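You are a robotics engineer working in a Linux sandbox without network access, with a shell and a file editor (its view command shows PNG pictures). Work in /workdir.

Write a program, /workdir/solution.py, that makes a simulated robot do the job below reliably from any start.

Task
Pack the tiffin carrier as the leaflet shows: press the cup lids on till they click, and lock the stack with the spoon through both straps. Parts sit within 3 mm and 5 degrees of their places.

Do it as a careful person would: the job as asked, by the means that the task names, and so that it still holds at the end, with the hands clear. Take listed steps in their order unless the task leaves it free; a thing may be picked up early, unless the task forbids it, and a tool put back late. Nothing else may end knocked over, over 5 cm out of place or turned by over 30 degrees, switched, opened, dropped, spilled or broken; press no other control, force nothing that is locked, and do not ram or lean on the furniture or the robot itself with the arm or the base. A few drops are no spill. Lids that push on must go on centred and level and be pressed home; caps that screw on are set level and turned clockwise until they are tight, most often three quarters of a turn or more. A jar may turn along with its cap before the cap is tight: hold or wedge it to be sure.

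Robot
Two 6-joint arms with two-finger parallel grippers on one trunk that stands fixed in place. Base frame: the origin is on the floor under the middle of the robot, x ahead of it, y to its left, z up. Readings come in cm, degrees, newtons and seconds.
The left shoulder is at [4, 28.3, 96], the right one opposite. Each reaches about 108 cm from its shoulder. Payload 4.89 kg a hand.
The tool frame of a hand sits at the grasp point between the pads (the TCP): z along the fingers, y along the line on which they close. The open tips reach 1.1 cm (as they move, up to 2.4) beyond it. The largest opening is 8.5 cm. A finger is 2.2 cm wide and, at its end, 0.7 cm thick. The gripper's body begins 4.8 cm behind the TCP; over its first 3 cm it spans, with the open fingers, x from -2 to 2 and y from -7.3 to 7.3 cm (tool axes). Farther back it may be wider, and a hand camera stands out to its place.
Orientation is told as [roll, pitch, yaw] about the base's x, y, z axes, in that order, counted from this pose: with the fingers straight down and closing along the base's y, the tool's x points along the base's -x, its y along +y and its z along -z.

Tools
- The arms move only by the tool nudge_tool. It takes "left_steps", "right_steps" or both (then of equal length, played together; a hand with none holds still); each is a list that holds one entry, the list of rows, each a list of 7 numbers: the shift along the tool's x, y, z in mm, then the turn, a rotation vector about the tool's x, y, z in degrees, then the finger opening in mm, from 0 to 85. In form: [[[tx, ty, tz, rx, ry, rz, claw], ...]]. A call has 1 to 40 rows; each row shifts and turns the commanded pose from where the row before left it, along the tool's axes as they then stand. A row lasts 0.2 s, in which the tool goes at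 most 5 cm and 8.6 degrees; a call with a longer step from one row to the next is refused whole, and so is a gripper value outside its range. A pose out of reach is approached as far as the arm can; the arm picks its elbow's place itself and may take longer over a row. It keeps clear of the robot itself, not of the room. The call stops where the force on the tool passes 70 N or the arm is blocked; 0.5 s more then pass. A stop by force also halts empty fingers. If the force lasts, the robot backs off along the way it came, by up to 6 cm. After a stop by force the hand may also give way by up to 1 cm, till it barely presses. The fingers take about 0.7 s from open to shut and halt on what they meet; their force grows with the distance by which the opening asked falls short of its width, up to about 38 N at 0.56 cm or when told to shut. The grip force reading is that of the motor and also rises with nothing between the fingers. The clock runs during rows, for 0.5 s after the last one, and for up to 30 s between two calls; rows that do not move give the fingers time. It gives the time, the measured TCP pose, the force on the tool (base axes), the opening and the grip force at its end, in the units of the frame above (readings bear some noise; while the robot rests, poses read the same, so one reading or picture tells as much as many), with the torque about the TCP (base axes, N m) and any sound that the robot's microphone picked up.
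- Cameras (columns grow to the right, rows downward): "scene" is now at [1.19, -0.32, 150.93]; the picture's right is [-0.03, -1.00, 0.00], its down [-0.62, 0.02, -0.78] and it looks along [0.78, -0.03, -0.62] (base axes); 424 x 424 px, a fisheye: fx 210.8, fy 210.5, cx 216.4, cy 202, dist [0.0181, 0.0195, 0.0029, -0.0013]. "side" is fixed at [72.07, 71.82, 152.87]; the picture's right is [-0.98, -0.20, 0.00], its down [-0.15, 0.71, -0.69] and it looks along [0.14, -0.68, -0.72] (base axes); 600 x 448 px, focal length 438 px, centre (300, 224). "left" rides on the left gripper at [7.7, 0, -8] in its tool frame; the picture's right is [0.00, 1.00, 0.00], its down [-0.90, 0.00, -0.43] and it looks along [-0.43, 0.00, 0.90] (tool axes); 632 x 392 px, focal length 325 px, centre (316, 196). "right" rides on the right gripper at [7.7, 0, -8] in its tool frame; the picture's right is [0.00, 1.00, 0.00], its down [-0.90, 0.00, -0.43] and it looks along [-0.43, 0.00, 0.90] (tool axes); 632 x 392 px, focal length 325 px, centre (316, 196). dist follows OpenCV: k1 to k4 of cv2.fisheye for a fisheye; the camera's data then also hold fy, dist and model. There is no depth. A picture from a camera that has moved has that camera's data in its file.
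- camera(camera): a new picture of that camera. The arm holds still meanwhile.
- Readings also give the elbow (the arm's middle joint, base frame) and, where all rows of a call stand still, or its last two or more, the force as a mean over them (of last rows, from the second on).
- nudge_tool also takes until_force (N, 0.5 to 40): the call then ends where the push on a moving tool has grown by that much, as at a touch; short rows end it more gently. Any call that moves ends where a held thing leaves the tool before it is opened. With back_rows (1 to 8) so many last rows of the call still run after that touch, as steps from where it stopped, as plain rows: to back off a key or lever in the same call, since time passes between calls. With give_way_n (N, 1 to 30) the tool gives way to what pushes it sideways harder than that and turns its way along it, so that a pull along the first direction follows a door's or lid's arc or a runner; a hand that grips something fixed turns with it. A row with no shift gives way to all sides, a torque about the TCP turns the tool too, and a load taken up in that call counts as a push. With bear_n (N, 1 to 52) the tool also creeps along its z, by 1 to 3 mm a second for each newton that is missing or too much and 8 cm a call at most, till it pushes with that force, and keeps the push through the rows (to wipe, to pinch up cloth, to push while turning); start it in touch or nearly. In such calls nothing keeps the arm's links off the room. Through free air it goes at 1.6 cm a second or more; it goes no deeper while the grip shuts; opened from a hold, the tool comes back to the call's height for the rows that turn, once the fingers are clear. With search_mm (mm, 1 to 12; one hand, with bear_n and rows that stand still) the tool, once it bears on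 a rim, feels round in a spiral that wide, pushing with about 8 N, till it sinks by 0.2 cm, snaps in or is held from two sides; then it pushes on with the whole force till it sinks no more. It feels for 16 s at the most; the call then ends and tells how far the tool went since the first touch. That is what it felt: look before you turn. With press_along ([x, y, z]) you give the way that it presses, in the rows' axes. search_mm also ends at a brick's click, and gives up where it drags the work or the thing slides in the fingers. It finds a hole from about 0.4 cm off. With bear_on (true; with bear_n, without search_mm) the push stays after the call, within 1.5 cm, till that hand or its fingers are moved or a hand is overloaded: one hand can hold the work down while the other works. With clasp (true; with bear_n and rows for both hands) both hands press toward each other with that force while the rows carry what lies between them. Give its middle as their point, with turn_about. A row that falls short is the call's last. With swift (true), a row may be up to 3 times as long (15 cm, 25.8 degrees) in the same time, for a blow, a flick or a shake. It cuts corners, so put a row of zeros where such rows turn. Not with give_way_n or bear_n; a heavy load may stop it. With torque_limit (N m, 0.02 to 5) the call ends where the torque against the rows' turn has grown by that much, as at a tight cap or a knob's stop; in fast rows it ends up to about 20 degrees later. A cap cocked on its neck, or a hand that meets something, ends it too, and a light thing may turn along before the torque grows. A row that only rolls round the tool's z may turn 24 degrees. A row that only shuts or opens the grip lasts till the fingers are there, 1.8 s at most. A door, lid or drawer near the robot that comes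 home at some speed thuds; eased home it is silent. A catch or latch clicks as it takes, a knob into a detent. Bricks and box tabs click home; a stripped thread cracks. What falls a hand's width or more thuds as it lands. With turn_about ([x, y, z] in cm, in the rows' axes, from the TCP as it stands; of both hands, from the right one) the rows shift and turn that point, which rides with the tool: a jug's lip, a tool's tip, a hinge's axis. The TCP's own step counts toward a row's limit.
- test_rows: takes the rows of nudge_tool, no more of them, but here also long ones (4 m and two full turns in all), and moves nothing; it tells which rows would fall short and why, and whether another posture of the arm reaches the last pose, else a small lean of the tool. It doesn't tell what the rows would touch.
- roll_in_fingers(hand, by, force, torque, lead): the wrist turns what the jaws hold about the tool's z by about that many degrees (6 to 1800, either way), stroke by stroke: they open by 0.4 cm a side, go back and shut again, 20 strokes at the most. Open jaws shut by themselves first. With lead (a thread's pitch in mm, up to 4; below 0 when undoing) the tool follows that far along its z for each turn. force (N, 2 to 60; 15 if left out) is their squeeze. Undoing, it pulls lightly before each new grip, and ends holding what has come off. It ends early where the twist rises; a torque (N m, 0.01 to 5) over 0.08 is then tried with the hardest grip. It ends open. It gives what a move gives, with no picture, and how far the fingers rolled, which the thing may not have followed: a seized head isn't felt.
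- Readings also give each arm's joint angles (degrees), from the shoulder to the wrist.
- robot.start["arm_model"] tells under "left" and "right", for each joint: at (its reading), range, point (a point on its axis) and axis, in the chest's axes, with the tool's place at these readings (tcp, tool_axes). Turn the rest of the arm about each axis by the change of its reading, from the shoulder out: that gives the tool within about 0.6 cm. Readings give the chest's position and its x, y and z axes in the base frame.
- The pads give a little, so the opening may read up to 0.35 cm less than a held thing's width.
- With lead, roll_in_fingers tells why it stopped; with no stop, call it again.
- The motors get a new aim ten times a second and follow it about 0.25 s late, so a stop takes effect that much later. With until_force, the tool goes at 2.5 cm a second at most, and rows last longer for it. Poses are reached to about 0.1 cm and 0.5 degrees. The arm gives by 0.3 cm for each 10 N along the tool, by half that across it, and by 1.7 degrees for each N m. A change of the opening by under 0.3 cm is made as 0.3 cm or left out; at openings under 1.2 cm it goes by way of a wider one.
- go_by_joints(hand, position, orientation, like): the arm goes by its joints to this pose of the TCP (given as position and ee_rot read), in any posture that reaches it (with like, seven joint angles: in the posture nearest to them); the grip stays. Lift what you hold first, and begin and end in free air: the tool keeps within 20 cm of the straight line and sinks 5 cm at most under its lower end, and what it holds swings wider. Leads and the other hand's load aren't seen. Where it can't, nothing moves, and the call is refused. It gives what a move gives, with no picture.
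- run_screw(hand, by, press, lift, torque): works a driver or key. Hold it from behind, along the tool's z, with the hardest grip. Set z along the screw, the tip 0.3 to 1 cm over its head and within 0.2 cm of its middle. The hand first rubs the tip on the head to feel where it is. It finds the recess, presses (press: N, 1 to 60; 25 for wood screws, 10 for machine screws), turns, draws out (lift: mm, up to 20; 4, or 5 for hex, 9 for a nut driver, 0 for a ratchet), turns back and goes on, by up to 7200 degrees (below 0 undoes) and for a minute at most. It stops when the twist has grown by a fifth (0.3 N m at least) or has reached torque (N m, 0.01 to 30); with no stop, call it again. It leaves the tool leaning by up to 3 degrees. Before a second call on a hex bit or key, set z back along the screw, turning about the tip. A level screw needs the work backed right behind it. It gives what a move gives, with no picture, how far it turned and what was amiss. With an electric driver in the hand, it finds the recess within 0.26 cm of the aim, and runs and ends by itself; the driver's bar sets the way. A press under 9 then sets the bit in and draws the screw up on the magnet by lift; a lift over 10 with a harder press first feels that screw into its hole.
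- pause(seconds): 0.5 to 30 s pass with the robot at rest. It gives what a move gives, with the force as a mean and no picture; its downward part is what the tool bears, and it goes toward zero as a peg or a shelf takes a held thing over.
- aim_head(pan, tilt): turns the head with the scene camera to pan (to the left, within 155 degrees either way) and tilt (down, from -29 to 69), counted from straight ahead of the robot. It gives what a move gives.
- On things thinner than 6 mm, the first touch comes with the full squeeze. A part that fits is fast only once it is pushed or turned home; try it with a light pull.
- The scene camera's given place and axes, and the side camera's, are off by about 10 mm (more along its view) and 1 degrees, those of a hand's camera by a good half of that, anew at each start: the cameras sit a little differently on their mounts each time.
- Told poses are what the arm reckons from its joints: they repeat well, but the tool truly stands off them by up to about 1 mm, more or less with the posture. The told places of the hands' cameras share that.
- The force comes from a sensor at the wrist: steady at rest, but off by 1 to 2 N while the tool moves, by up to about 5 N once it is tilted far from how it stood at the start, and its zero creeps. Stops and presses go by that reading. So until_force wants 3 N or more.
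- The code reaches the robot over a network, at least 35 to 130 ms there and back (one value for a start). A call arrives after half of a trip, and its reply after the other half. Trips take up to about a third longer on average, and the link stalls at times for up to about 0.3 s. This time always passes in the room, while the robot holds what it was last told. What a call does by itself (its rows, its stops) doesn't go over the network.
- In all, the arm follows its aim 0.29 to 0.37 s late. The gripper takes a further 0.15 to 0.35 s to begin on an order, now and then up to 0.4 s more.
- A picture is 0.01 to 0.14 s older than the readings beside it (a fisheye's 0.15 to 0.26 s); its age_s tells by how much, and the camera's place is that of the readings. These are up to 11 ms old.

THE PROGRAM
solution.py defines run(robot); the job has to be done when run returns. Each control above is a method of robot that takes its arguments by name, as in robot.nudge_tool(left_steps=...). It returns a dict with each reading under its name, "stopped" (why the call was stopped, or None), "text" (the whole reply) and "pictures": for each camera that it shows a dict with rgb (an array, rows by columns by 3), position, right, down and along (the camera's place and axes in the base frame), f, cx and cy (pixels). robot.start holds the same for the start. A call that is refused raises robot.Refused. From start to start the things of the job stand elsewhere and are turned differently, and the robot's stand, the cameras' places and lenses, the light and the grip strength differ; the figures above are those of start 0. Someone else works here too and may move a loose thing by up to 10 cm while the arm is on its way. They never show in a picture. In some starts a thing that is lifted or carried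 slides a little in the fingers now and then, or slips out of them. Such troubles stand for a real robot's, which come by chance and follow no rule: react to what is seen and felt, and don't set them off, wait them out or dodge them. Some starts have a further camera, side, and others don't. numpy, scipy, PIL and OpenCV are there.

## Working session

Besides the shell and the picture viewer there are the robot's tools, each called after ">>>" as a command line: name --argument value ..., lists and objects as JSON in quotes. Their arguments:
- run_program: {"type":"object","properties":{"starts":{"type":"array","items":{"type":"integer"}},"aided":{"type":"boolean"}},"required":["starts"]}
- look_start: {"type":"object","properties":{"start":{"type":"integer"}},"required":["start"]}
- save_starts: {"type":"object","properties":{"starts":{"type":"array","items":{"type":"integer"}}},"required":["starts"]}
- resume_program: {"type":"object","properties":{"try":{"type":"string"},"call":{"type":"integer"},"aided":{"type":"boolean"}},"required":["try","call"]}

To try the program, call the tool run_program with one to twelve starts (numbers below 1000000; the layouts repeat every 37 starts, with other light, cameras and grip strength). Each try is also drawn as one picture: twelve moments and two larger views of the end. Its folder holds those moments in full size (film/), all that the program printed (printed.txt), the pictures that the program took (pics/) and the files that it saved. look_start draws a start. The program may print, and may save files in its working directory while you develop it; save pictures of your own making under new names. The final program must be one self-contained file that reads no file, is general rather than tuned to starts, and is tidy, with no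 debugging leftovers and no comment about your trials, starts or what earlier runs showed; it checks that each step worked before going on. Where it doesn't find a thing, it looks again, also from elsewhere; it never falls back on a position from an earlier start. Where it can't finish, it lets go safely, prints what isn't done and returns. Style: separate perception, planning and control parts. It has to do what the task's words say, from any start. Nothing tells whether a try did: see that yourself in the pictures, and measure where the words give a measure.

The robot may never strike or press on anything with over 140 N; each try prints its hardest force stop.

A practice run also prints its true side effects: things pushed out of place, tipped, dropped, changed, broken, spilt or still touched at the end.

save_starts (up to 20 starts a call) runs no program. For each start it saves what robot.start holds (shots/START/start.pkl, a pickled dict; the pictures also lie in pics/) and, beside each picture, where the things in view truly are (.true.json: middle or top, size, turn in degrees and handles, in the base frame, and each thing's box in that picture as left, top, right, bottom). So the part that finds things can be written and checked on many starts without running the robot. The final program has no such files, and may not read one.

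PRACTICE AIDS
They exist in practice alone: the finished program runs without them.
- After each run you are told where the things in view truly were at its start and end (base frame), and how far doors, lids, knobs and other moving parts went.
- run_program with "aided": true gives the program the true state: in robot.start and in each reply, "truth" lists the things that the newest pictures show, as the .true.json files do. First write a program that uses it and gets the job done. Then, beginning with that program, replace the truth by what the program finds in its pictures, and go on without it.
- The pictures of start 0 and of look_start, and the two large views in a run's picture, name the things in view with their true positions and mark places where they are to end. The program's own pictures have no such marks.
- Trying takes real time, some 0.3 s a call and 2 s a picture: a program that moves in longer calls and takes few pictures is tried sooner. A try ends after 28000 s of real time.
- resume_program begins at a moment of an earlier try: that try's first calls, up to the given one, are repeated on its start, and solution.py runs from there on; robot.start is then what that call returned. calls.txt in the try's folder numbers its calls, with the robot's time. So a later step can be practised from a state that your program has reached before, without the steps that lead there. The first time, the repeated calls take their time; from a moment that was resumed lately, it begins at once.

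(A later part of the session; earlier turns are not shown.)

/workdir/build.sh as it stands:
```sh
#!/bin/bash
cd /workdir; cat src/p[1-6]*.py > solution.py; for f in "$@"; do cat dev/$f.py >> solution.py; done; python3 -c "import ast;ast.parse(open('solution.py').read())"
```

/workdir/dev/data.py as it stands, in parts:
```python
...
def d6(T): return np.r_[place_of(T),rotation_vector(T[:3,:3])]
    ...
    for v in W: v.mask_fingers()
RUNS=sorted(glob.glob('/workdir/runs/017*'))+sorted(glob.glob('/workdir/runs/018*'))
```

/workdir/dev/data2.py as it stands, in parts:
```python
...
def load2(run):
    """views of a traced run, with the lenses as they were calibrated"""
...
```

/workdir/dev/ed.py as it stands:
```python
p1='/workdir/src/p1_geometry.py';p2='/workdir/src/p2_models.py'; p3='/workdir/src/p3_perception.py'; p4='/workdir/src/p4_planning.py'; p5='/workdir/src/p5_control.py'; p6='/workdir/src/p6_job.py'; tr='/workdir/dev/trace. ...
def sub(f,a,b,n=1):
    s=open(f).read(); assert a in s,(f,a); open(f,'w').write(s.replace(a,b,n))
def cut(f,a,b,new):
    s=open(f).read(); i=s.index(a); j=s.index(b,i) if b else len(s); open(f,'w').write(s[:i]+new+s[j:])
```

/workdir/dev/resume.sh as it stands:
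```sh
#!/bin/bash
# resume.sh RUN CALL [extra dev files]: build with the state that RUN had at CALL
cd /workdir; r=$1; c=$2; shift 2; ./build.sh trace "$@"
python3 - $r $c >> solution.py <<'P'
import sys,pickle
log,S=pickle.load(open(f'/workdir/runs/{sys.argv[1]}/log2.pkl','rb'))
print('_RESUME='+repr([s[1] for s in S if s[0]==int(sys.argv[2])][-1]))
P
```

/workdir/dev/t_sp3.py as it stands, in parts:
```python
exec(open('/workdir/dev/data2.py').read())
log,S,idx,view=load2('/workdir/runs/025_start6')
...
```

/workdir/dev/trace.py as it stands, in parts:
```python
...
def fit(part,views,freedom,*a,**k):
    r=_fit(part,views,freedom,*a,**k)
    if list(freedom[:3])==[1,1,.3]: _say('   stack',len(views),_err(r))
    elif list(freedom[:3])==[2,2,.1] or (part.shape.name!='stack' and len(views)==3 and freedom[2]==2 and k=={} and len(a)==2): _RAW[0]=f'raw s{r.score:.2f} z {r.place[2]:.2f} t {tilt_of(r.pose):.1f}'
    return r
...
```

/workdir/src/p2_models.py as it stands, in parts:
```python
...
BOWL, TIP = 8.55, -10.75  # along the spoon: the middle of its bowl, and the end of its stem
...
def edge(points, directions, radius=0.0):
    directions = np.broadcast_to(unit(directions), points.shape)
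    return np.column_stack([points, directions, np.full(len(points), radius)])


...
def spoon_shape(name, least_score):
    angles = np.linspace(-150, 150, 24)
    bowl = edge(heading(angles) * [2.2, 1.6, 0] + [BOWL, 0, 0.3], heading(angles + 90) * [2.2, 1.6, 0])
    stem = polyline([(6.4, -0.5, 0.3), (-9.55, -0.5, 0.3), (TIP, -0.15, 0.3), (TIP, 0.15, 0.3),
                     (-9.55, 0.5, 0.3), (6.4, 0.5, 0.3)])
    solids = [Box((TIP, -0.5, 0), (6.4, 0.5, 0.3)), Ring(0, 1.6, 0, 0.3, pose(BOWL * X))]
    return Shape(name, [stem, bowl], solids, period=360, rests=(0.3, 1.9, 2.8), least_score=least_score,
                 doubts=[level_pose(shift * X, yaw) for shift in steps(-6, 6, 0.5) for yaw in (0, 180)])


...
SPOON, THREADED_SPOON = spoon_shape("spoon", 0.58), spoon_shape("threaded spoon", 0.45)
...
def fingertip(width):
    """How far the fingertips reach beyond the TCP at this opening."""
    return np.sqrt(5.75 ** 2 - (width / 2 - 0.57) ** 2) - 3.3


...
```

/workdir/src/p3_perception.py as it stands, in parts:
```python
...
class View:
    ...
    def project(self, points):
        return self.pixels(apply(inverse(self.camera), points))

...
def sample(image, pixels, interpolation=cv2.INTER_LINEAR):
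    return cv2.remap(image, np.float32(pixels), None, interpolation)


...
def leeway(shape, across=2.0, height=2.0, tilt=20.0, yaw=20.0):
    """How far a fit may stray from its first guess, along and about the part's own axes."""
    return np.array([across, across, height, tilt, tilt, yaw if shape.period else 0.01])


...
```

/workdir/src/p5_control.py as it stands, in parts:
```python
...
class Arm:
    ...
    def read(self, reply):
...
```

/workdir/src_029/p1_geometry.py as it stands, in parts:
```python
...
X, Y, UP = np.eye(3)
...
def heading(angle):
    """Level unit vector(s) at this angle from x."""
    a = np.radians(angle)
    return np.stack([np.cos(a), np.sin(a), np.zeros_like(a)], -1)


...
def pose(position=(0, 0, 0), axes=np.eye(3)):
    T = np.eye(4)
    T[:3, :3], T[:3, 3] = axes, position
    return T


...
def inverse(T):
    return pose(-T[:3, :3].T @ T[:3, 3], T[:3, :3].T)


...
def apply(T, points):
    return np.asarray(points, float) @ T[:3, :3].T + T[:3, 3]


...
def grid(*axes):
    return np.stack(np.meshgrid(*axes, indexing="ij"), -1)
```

View /workdir/pics/m1.png

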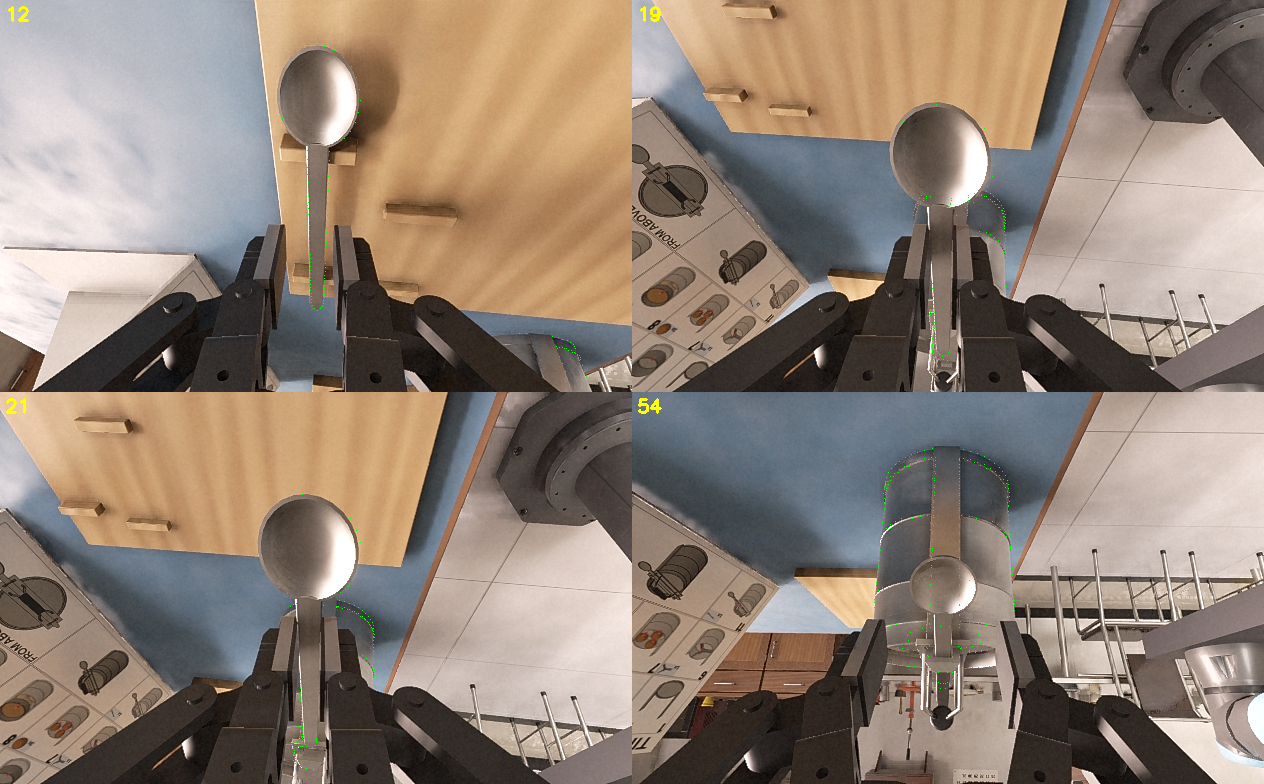

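```bash
cd /workdir; cat dev/data.py | head -40; cat > /tmp/rim.py <<'E'
exec(open('/workdir/dev/data2.py').read())
import matplotlib; matplotlib.use('Agg'); import matplotlib.pyplot as plt
fig,ax=plt.subplots(2,4,figsize=(16,7)); ax=ax.ravel(); k=0
for run,ids in (('036_start6',(12,19,21)),('034_start6',(19,)),('032_start0',(12,19,21,71))):
    log,S,idx,view=load2('/workdir/runs/'+run)
    for i in ids:
        v=view(i); sp=[p for p in v.truth if 'spoon' in p.shape.name]
        if not sp: print(run,i,'no truth'); continue
        sp=sp[0]
        a=np.arange(-180,180,2); d=np.arange(-.5,.3,.005)
        P=np.stack([(2.2+d[:,None])*np.cos(np.radians(a))+BOWL,(1.6+d[:,None])*np.sin(np.radians(a)),0*d[:,None]*a+.3],-1)
        im=sample(v.rgb,v.project(apply(sp.pose,P.reshape(-1,3))).reshape(len(d),len(a),2))
        ax[k].imshow(np.uint8(im),extent=(-180,180,d[-1],d[0]),aspect='auto'); ax[k].set_title(f'{run} {i}'); k+=1
plt.tight_layout(); plt.savefig('/workdir/pics/m1.png',dpi=75)
E
OMP_NUM_THREADS=1 python3 /tmp/rim.py
```

```text
import sys,pickle,time,glob,re; sys.path.insert(0,'/workdir')
import numpy as np
for f in ('p1_geometry','p2_models','p3_perception','p4_planning'): exec(compile(open(f'/workdir/src/{f}.py').read(),f,'exec'))
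np.set_printoptions(precision=2,suppress=True,linewidth=200)
SH={'tiffin frame':FRAME,'locking spoon':SPOON,'relish cup lid':LID,'tiffin cover':COVER,'tiffin divider':DIVIDER,'fried dumpling':DUMPLING,'deep tiffin tin':DEEP_TIN,'flatbread tin':BREAD_TIN,'relish cup':CUP,'tiffin handle':HANDLE}
def true_part(t):
    s=SH[t['name']]; c=np.array(t['centre'],float); c[2]-=t['size'][2]/2
    if s is SPOON: c[2]+=.5
    if s is DIVIDER: c=c-1.35*heading(t['yaw']+90)
    p=Part(s,level_pose(c,t['yaw'])); p.tilt=t['tilt']; p.centre=np.array(t['centre']); return p
def load(run):
    log=pickle.load(open(run+'/log.pkl','rb')); lens={'left':Lens(),'right':Lens()}; V={'left':[],'right':[]}; T={}; last=log[0][2]
    for i,(n,kw,r) in enumerate(log):
        if 'right_position' in r: last=r
        for t in r.get('truth') or []: T[(t['name'],tuple(t['centre']))]=t
        if n=='camera' and kw['camera'] in V:
            k=kw['camera']; v=View(r['pictures'][k],lens[k],last[k+'_gripper_width']); v.index=i; v.truth=r.get('truth'); V[k].append(v)
    return log,V,[true_part(t) for t in T.values()]
def draw(view,parts,scale=1,box=None,others=True,gain=None):
    im=view.rgb[:,:,::-1]; 
    x0,y0,x1,y1=box or (0,0,632,392)
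    im=cv2.warpAffine(im,np.float32([[scale,0,(-x0+.5)*scale-.5],[0,scale,(-y0+.5)*scale-.5]]),(int((x1-x0)*scale),int((y1-y0)*scale)),flags=cv2.INTER_CUBIC)
    im=np.uint8(np.clip(im/(gain or np.percentile(im,99.5)),0,1)**.8*255).copy()
    for p in parts:
        ch=visible_samples(p,view,[q for q in parts if q is not p] if others else [])
        P=edge_points(moved(p.pose,p.shape.edges[ch]),place_of(view.camera))
        for u,v in (view.project(P)-[x0,y0]+.5)*scale-.5: cv2.circle(im,(int(round(u)),int(round(v))),1 if scale>2 else 0,(0,255,0),-1)
    return im
def crop(view,part,parts=None,size=240):
    uv=view.project(apply(part.pose,part.shape.surface)); c=(uv.max(0)+uv.min(0))/2; h=(uv.max(0)-uv.min(0)).max()*.56
    return cv2.resize(draw(view,[part] if parts is None else parts,size/(2*h),(c[0]-h,c[1]-h,c[0]+h,c[1]+h)),(size,size))
def d6(T): return np.r_[place_of(T),rotation_vector(T[:3,:3])]
def true_lens(W,P):
    """lens from the true heights of flat parts, without the pads"""
    calibrate_by_pads(W); lens=W[0].lens
    flat=[p for p in P if p.tilt<1 and p.shape in (CUP,LID,DEEP_TIN,BREAD_TIN,COVER,FRAME)]
    flat=[p for p in flat if fit(p,W,leeway(p.shape)).score>.3]
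    for it,spread in enumerate([.3,.2,.15,.1,.06,.06,.06]):
        N=np.eye(6)*.1; g=np.zeros(6)
        for p in flat:Traceback (most recent call last):
  File "/tmp/rim.py", line 2, in <module>
    import matplotlib; matplotlib.use('Agg'); import matplotlib.pyplot as plt
    ^^^^^^^^^^^^^^^^^
ModuleNotFoundError: No module named 'matplotlib'
```

View /workdir/pics/m1.png

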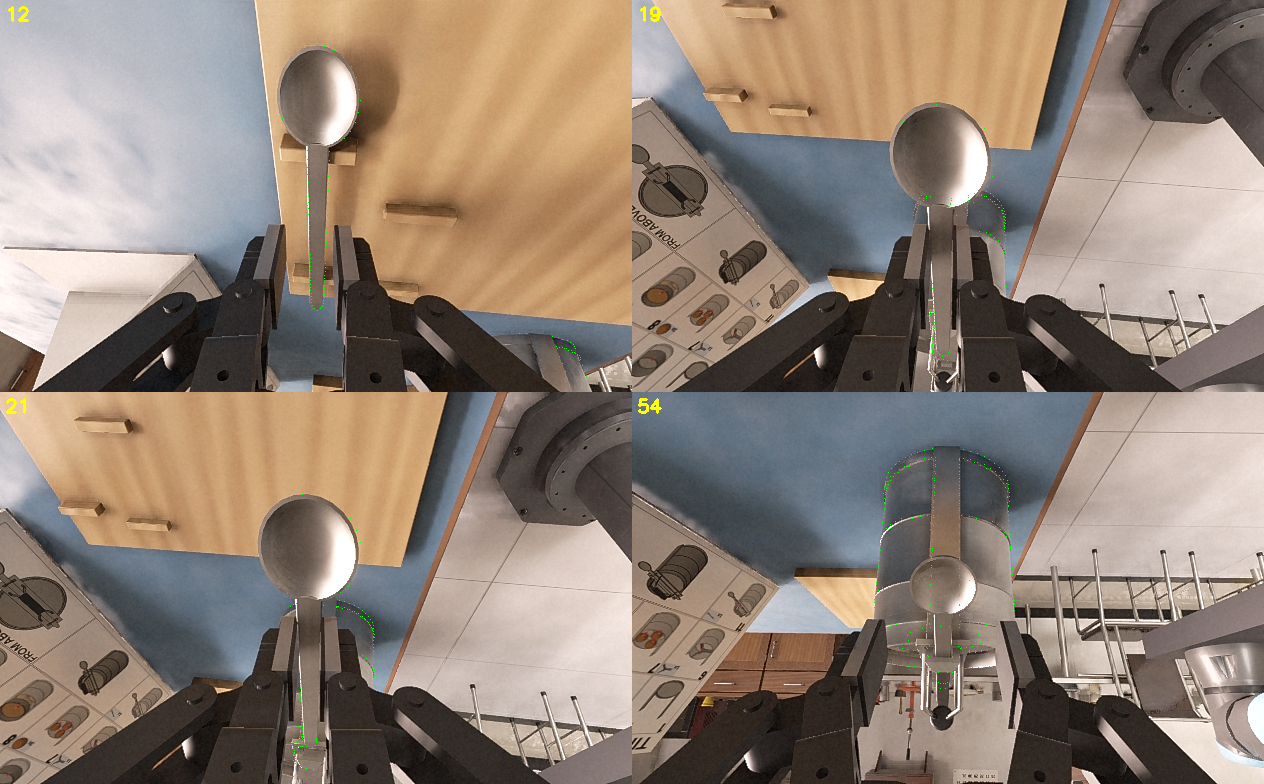

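```bash
cd /workdir; cat > /tmp/rim.py <<'E'
exec(open('/workdir/dev/data2.py').read())
ims=[]
for run,ids in (('036_start6',(12,19,21)),('034_start6',(19,)),('032_start0',(12,19,21,71))):
    log,S,idx,view=load2('/workdir/runs/'+run)
    for i in ids:
        v=view(i); sp=[p for p in v.truth if 'spoon' in p.shape.name]
        sp=sp[0]
        a=np.arange(-180,180,1.25); d=np.arange(-.5,.3,.004)
        P=np.stack([(2.2+d[:,None])*np.cos(np.radians(a))+BOWL,(1.6+d[:,None])*np.sin(np.radians(a)),0*d[:,None]*a+.3],-1)
        im=np.uint8(sample(v.rgb,v.project(apply(sp.pose,P.reshape(-1,3))).reshape(len(d),len(a),2)))[:,:,::-1].copy()
        for y in range(0,200,25): im[y,::6]=(0,255,0) if y!=125 else (0,0,255)
        cv2.putText(im,f'{run} {i}',(3,195),0,.45,(255,0,0),1); ims.append(im)
cv2.imwrite('/workdir/pics/m1.png',np.vstack([np.hstack(ims[:4]),np.hstack(ims[4:])]))
E
OMP_NUM_THREADS=1 python3 /tmp/rim.py
```

```text
(no output)
```

View /workdir/pics/m1.png

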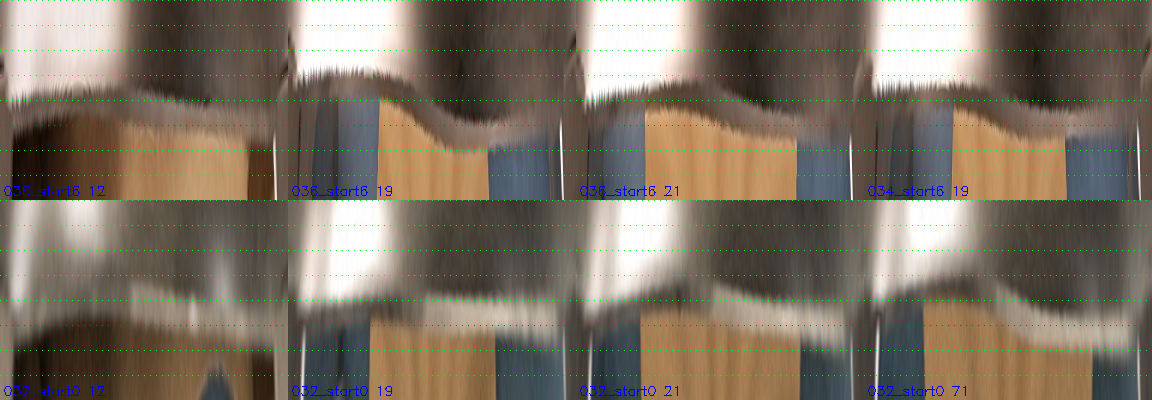

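```bash
cd /workdir; cat > /tmp/e.py <<'E'
exec(open('/workdir/dev/ed.py').read())
sub(p2,'''    bowl = edge(heading(angles) * [2.2, 1.6, 0] + [BOWL, 0, 0.3], heading(angles + 90) * [2.2, 1.6, 0])
''','''    rims = [edge(heading(angles) * half_axes + [BOWL, 0, 0.3], heading(angles + 90) * half_axes)
            for half_axes in ([2.2, 1.6, 0], [2.085, 1.485, 0])]
''')
sub(p2,'[stem, bowl]','[stem, *rims]')
E
python3 /tmp/e.py; cat > /tmp/ih.py <<'E'
exec(open('/workdir/dev/data2.py').read())
ims=[]
for run,ids in (('036_start6',(12,19,21)),('034_start6',(19,21)),('033_start0',(19,21)),('032_start0',(12,19,21,69,71))):
    log,S,idx,view=load2('/workdir/runs/'+run)
    for i in ids:
        v=view(i); sp=[p for p in v.truth if 'spoon' in p.shape.name][0]
        y=np.arange(-.9,.9,.012); x=np.arange(7,-11,-.06)
        P=grid(x,y,[.3]).reshape(-1,3)
        ims.append(np.uint8(sample(v.rgb,v.project(apply(sp.pose,P)).reshape(len(x),len(y),2)))[:,:,::-1].copy()); ims[-1][::8,[33,117]]=(0,255,0)
        if i==12: continue
        pads = pose((fingertip(v.width) - 0.5) * UP); it=inverse(v.tool)@sp.pose
        out=[]
        for fr in ([0.3, 0.1, 0.001, 0.01, 0.01, 3.0],[0.4, 0.1, 0.4, 2.0, 5.0, 3.0],[0.3, 0.1, 0.001, 0.01, 5, 3.0]):
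            p=fit(sp,[v],fr,slack=.3,pivot=inverse(it)@pads); out.append(f's{p.score:.2f} {d6(inverse(sp.pose)@p.pose)}')
        print(run,i,sp.tilt,*out)
cv2.imwrite('/workdir/pics/m1.png',np.hstack(ims[:8]))
E
OMP_NUM_THREADS=1 python3 /tmp/ih.py
```

```text
036_start6 19 0 s0.64 [ 0.04  0.01 -0.02  0.25 -0.05  0.61] s0.57 [-0.08  0.03  0.02  0.26  1.22  0.59] s0.56 [-0.02  0.02  0.08  0.19  1.02  0.57]
036_start6 21 0 s0.65 [-0.01 -0.    0.    0.16 -0.03  0.39] s0.63 [-0.03 -0.01  0.    0.31  0.24  0.46] s0.63 [-0.02 -0.02  0.02  0.19  0.19  0.49]
034_start6 19 0 s0.57 [ 0.02 -0.01 -0.01  0.18 -0.04  0.46] s0.57 [-0.1  -0.    0.04  0.27  1.25  0.47] s0.58 [-0.04 -0.01  0.09  0.13  1.09  0.44]
034_start6 21 0 s0.67 [ 0.01  0.01 -0.01  0.09 -0.02  0.23] s0.65 [-0.06  0.    0.01  0.27  0.72  0.34] s0.63 [-0.02 -0.01  0.05  0.14  0.66  0.43]
033_start0 19 0 s0.66 [-0.   -0.04 -0.01 -0.06  0.05 -0.15] s0.66 [-0.06 -0.11  0.15  0.21  1.61  0.51] s0.65 [-0.08 -0.1   0.12 -0.02  1.67  0.55]
033_start0 21 0 s0.62 [ 0.04 -0.07 -0.04  0.09 -0.07  0.2 ] s0.62 [-0.04 -0.1   0.    0.06  1.04  0.69] s0.60 [-0.03 -0.14  0.09  0.13  1.55  0.92]
032_start0 19 0 s0.61 [ 0.   -0.04 -0.01  0.16 -0.13  0.36] s0.60 [-0.02 -0.06  0.02  0.34  0.34  0.58] s0.61 [-0.02 -0.06  0.02  0.17  0.33  0.57]
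032_start0 21 0 s0.63 [-0.02 -0.02  0.    0.13 -0.11  0.3 ] s0.65 [-0.06 -0.02 -0.    0.09  0.19  0.44] s0.64 [-0.03 -0.03  0.02  0.14  0.11  0.41]
032_start0 69 1 s0.61 [ 0.04 -0.04 -0.03  0.06 -0.05  0.14] s0.64 [-0.09 -0.07  0.03  0.2   1.46  0.78] s0.64 [-0.04 -0.09  0.08  0.08  1.31  0.72]
032_start0 71 0 s0.65 [ 0.    0.03  0.01  0.12 -0.1   0.27] s0.62 [-0.07 -0.02  0.11  0.25  1.15  0.85] s0.63 [-0.06 -0.02  0.11  0.15  1.13  0.85]
```

View /workdir/pics/m1.png

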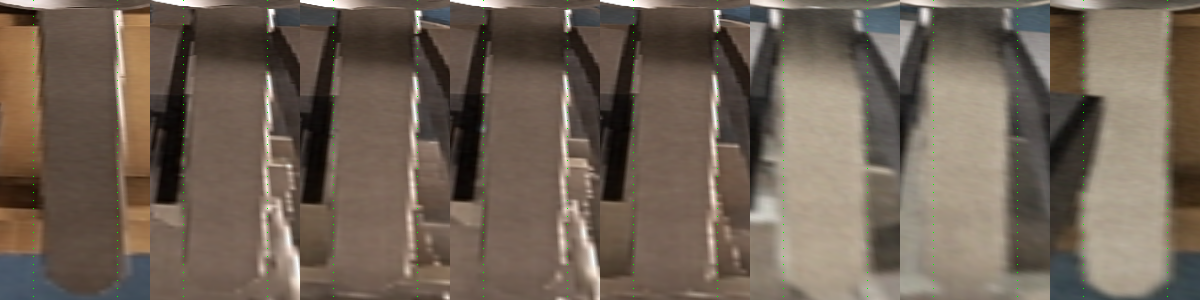

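```bash
cd /workdir; dev/resume.sh 022_start6 590
```

```text
(no output)
```

>>> resume_program --try "022_start6" --call 590 --aided true

```text
start 6: the program ran to its end; ended at 1536 s after 87 calls; force stops 0; side effects: none; picture: runs/037_start6/film.png
truly, at the start (base frame, cm): tiffin frame middle [75.9, -6.5, 83.2], turned -54.0 degrees; deep tiffin tin middle [69.5, 13.8, 78.6], turned 151.0 degrees; tiffin cover middle [65.5, 41.8, 76.6], turned -159.0 degrees; flatbread tin middle [83.3, 42.0, 77.4], turned -164.0 degrees; relish cup middle [64.9, -21.5, 77.1], turned 91.0 degrees; tiffin divider middle [83.9, -41.1, 77.4], turned 1.0 degrees; fried dumpling middle [79.8, -20.8, 77.4], turned 91.0 degrees; relish cup middle [65.0, -29.3, 77.1], turned 91.0 degrees; deep tiffin tin middle [85.6, 11.8, 78.3], turned -179.0 degrees; fried dumpling middle [79.9, -27.6, 77.4], turned 131.0 degrees; tiffin handle middle [86.5, -26.2, 79.1], turned -89.0 degrees; relish cup middle [70.7, -38.1, 77.1], turned 33.0 degrees; fried dumpling middle [80.0, -34.4, 77.4], turned 171.0 degrees; locking spoon middle [92.3, -29.6, 76.7], turned -89.0 degrees; relish cup lid middle [72.6, -21.4, 76.7], turned 91.0 degrees; relish cup lid middle [72.7, -29.2, 76.7], turned 91.0 degrees
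truly, at the end (base frame, cm): tiffin frame middle [69.2, -4.7, 83.2], turned -89.0 degrees; deep tiffin tin middle [69.1, -4.7, 77.4], turned 99.0 degrees; tiffin cover middle [69.0, -4.6, 89.5], turned 150.0 degrees; flatbread tin middle [69.1, -4.7, 87.2], turned 154.0 degrees; deep tiffin tin middle [69.1, -4.6, 82.9], turned 79.0 degrees; tiffin handle middle [69.1, -4.7, 93.3], turned -90.0 degrees; locking spoon middle [69.2, -6.9, 90.9], turned -90.0 degrees
The carrier is packed and locked.
```

```bash
cd /workdir; cut -c1-150 runs/037_start6/out.txt | head -60
```

```text
[7]    stack 3 stack s0.52 tilt 0.0/0 err [-0.06  0.1   0.01] yaw 0.5
[7]   stock
[7] PICK spoon [ 92.36 -29.48  76.74] right slant 23 merit 0.66 t=7 sim=1341
[12]    follow 2 True spoon s0.67 tilt 0.0/0 err [ 0.04  0.02 -0.  ] yaw -0.2 raw s0.67 z 76.74 t 0.1
[19]    held spoon s0.63 tilt 0.1/0 err [-0.03  0.07 -0.04] yaw 0.1 moved [ 0.08  0.03  0.    0.   -0.   -0.08]
[21]    held spoon s0.65 tilt 0.1/0 err [ 0.03 -0.01  0.01] yaw 0.3 moved [ 0.   -0.02  0.    0.   -0.    0.29]
[23]    thread hit False short 15.03 [-0.01  0.08  0.09] tip [-0.11  0.13] F [ 0.09  0.49 -1.7 ]
[24]    thread hit False short 12.70 [ 0.01 -0.   -0.01] tip [0.03 0.16] F [ 0.15  0.42 -1.5 ]
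[25]    thread hit False short 10.31 [ 0.05 -0.01 -0.06] tip [0.07 0.11] F [ 0.17  0.56 -1.19]
[26]    thread hit False short 7.91 [-0.05 -0.01  0.01] tip [-0.03  0.18] F [ 0.1   0.42 -1.59]
[27]    thread hit False short 5.47 [0.07 0.03 0.01] tip [0.09 0.18] F [ 0.16  0.31 -1.74]
[28]    thread hit False short 3.14 [-0.04 -0.03 -0.05] tip [-0.1  -0.01] F [ 1.15  0.23 -1.57]
[29]    thread hit True short 1.54 [-0.02 -0.84  0.05] tip [0.03 0.22] F [ 1.   0.2 -1.7]
[40]    stack 3 stack s0.54 tilt 0.0/0 err [-0.05  0.1  -0.01] yaw -0.4
[40]   SEAT spoon s0.67 off [ 1.66 -0.06  0.04] tilt 4.3 yaw -0.1 misfit 5.53 true [ 1.63 -0.17  0.12] 1
[40]   stock
[40] PICK threaded spoon [69.13 -8.53 90.97] right slant 26 merit 1.38 t=76 sim=1439
[45]    follow 2 True threaded spoon s0.63 tilt 3.9/1 err [ 0.06  0.11 -0.02] yaw 0.3 raw s0.63 z 90.98 t 3.9
[51]    thread hit False short 1.77 [-0.02 -0.05 -0.05] tip [-0.08  0.14] F [ 0.98  0.25 -1.63]
[52]    thread hit False short -0.07 [0.   0.08 0.02] tip [-0.03  0.03] F [ 0.18 -0.07 -1.82]
[63]    stack 3 stack s0.54 tilt 0.0/0 err [-0.05  0.09  0.05] yaw -0.4
[63]   SEAT spoon s0.65 off [-0.11 -0.01  0.06] tilt 3.4 yaw 0.3 misfit 0.68 true [-0.17 -0.14  0.12] 0
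[63]   stock
[63] PICK threaded spoon [69.16 -6.77 90.99] right slant 26 merit 1.39 t=118 sim=1492
[68]    follow 2 True threaded spoon s0.64 tilt 3.1/0 err [ 0.09 -0.04 -0.02] yaw -0.3 raw s0.64 z 90.98 t 3.1
[73]    thread hit False short -0.05 [0.01 0.05 0.  ] tip [-0.01  0.15] F [ 0.12  0.46 -0.97]
[84]    stack 3 stack s0.54 tilt 0.0/0 err [-0.05  0.12  0.04] yaw -0.4
[84]   SEAT spoon s0.62 off [0.01 0.04 0.  ] tilt 3.5 yaw -0.0 misfit 0.70 true [-0.07 -0.04  0.12] 0
[84]   stock
The carrier is packed and locked.
[87] END t=143 cpu=2 sim=1536
```

```bash
cd /workdir; cat > /tmp/e.py <<'E'
exec(open('/workdir/dev/ed.py').read())
sub(p3,'''    return np.array([across, across, height, tilt, tilt, yaw if shape.period else 0.01])''','''    roll = 0.01 if shape is THREADED_SPOON else tilt
    return np.array([across, across, height, roll, tilt, yaw if shape.period else 0.01])''')
E
python3 /tmp/e.py; ./build.sh trace; cp -r src src_038
```

```text
(no output)
```

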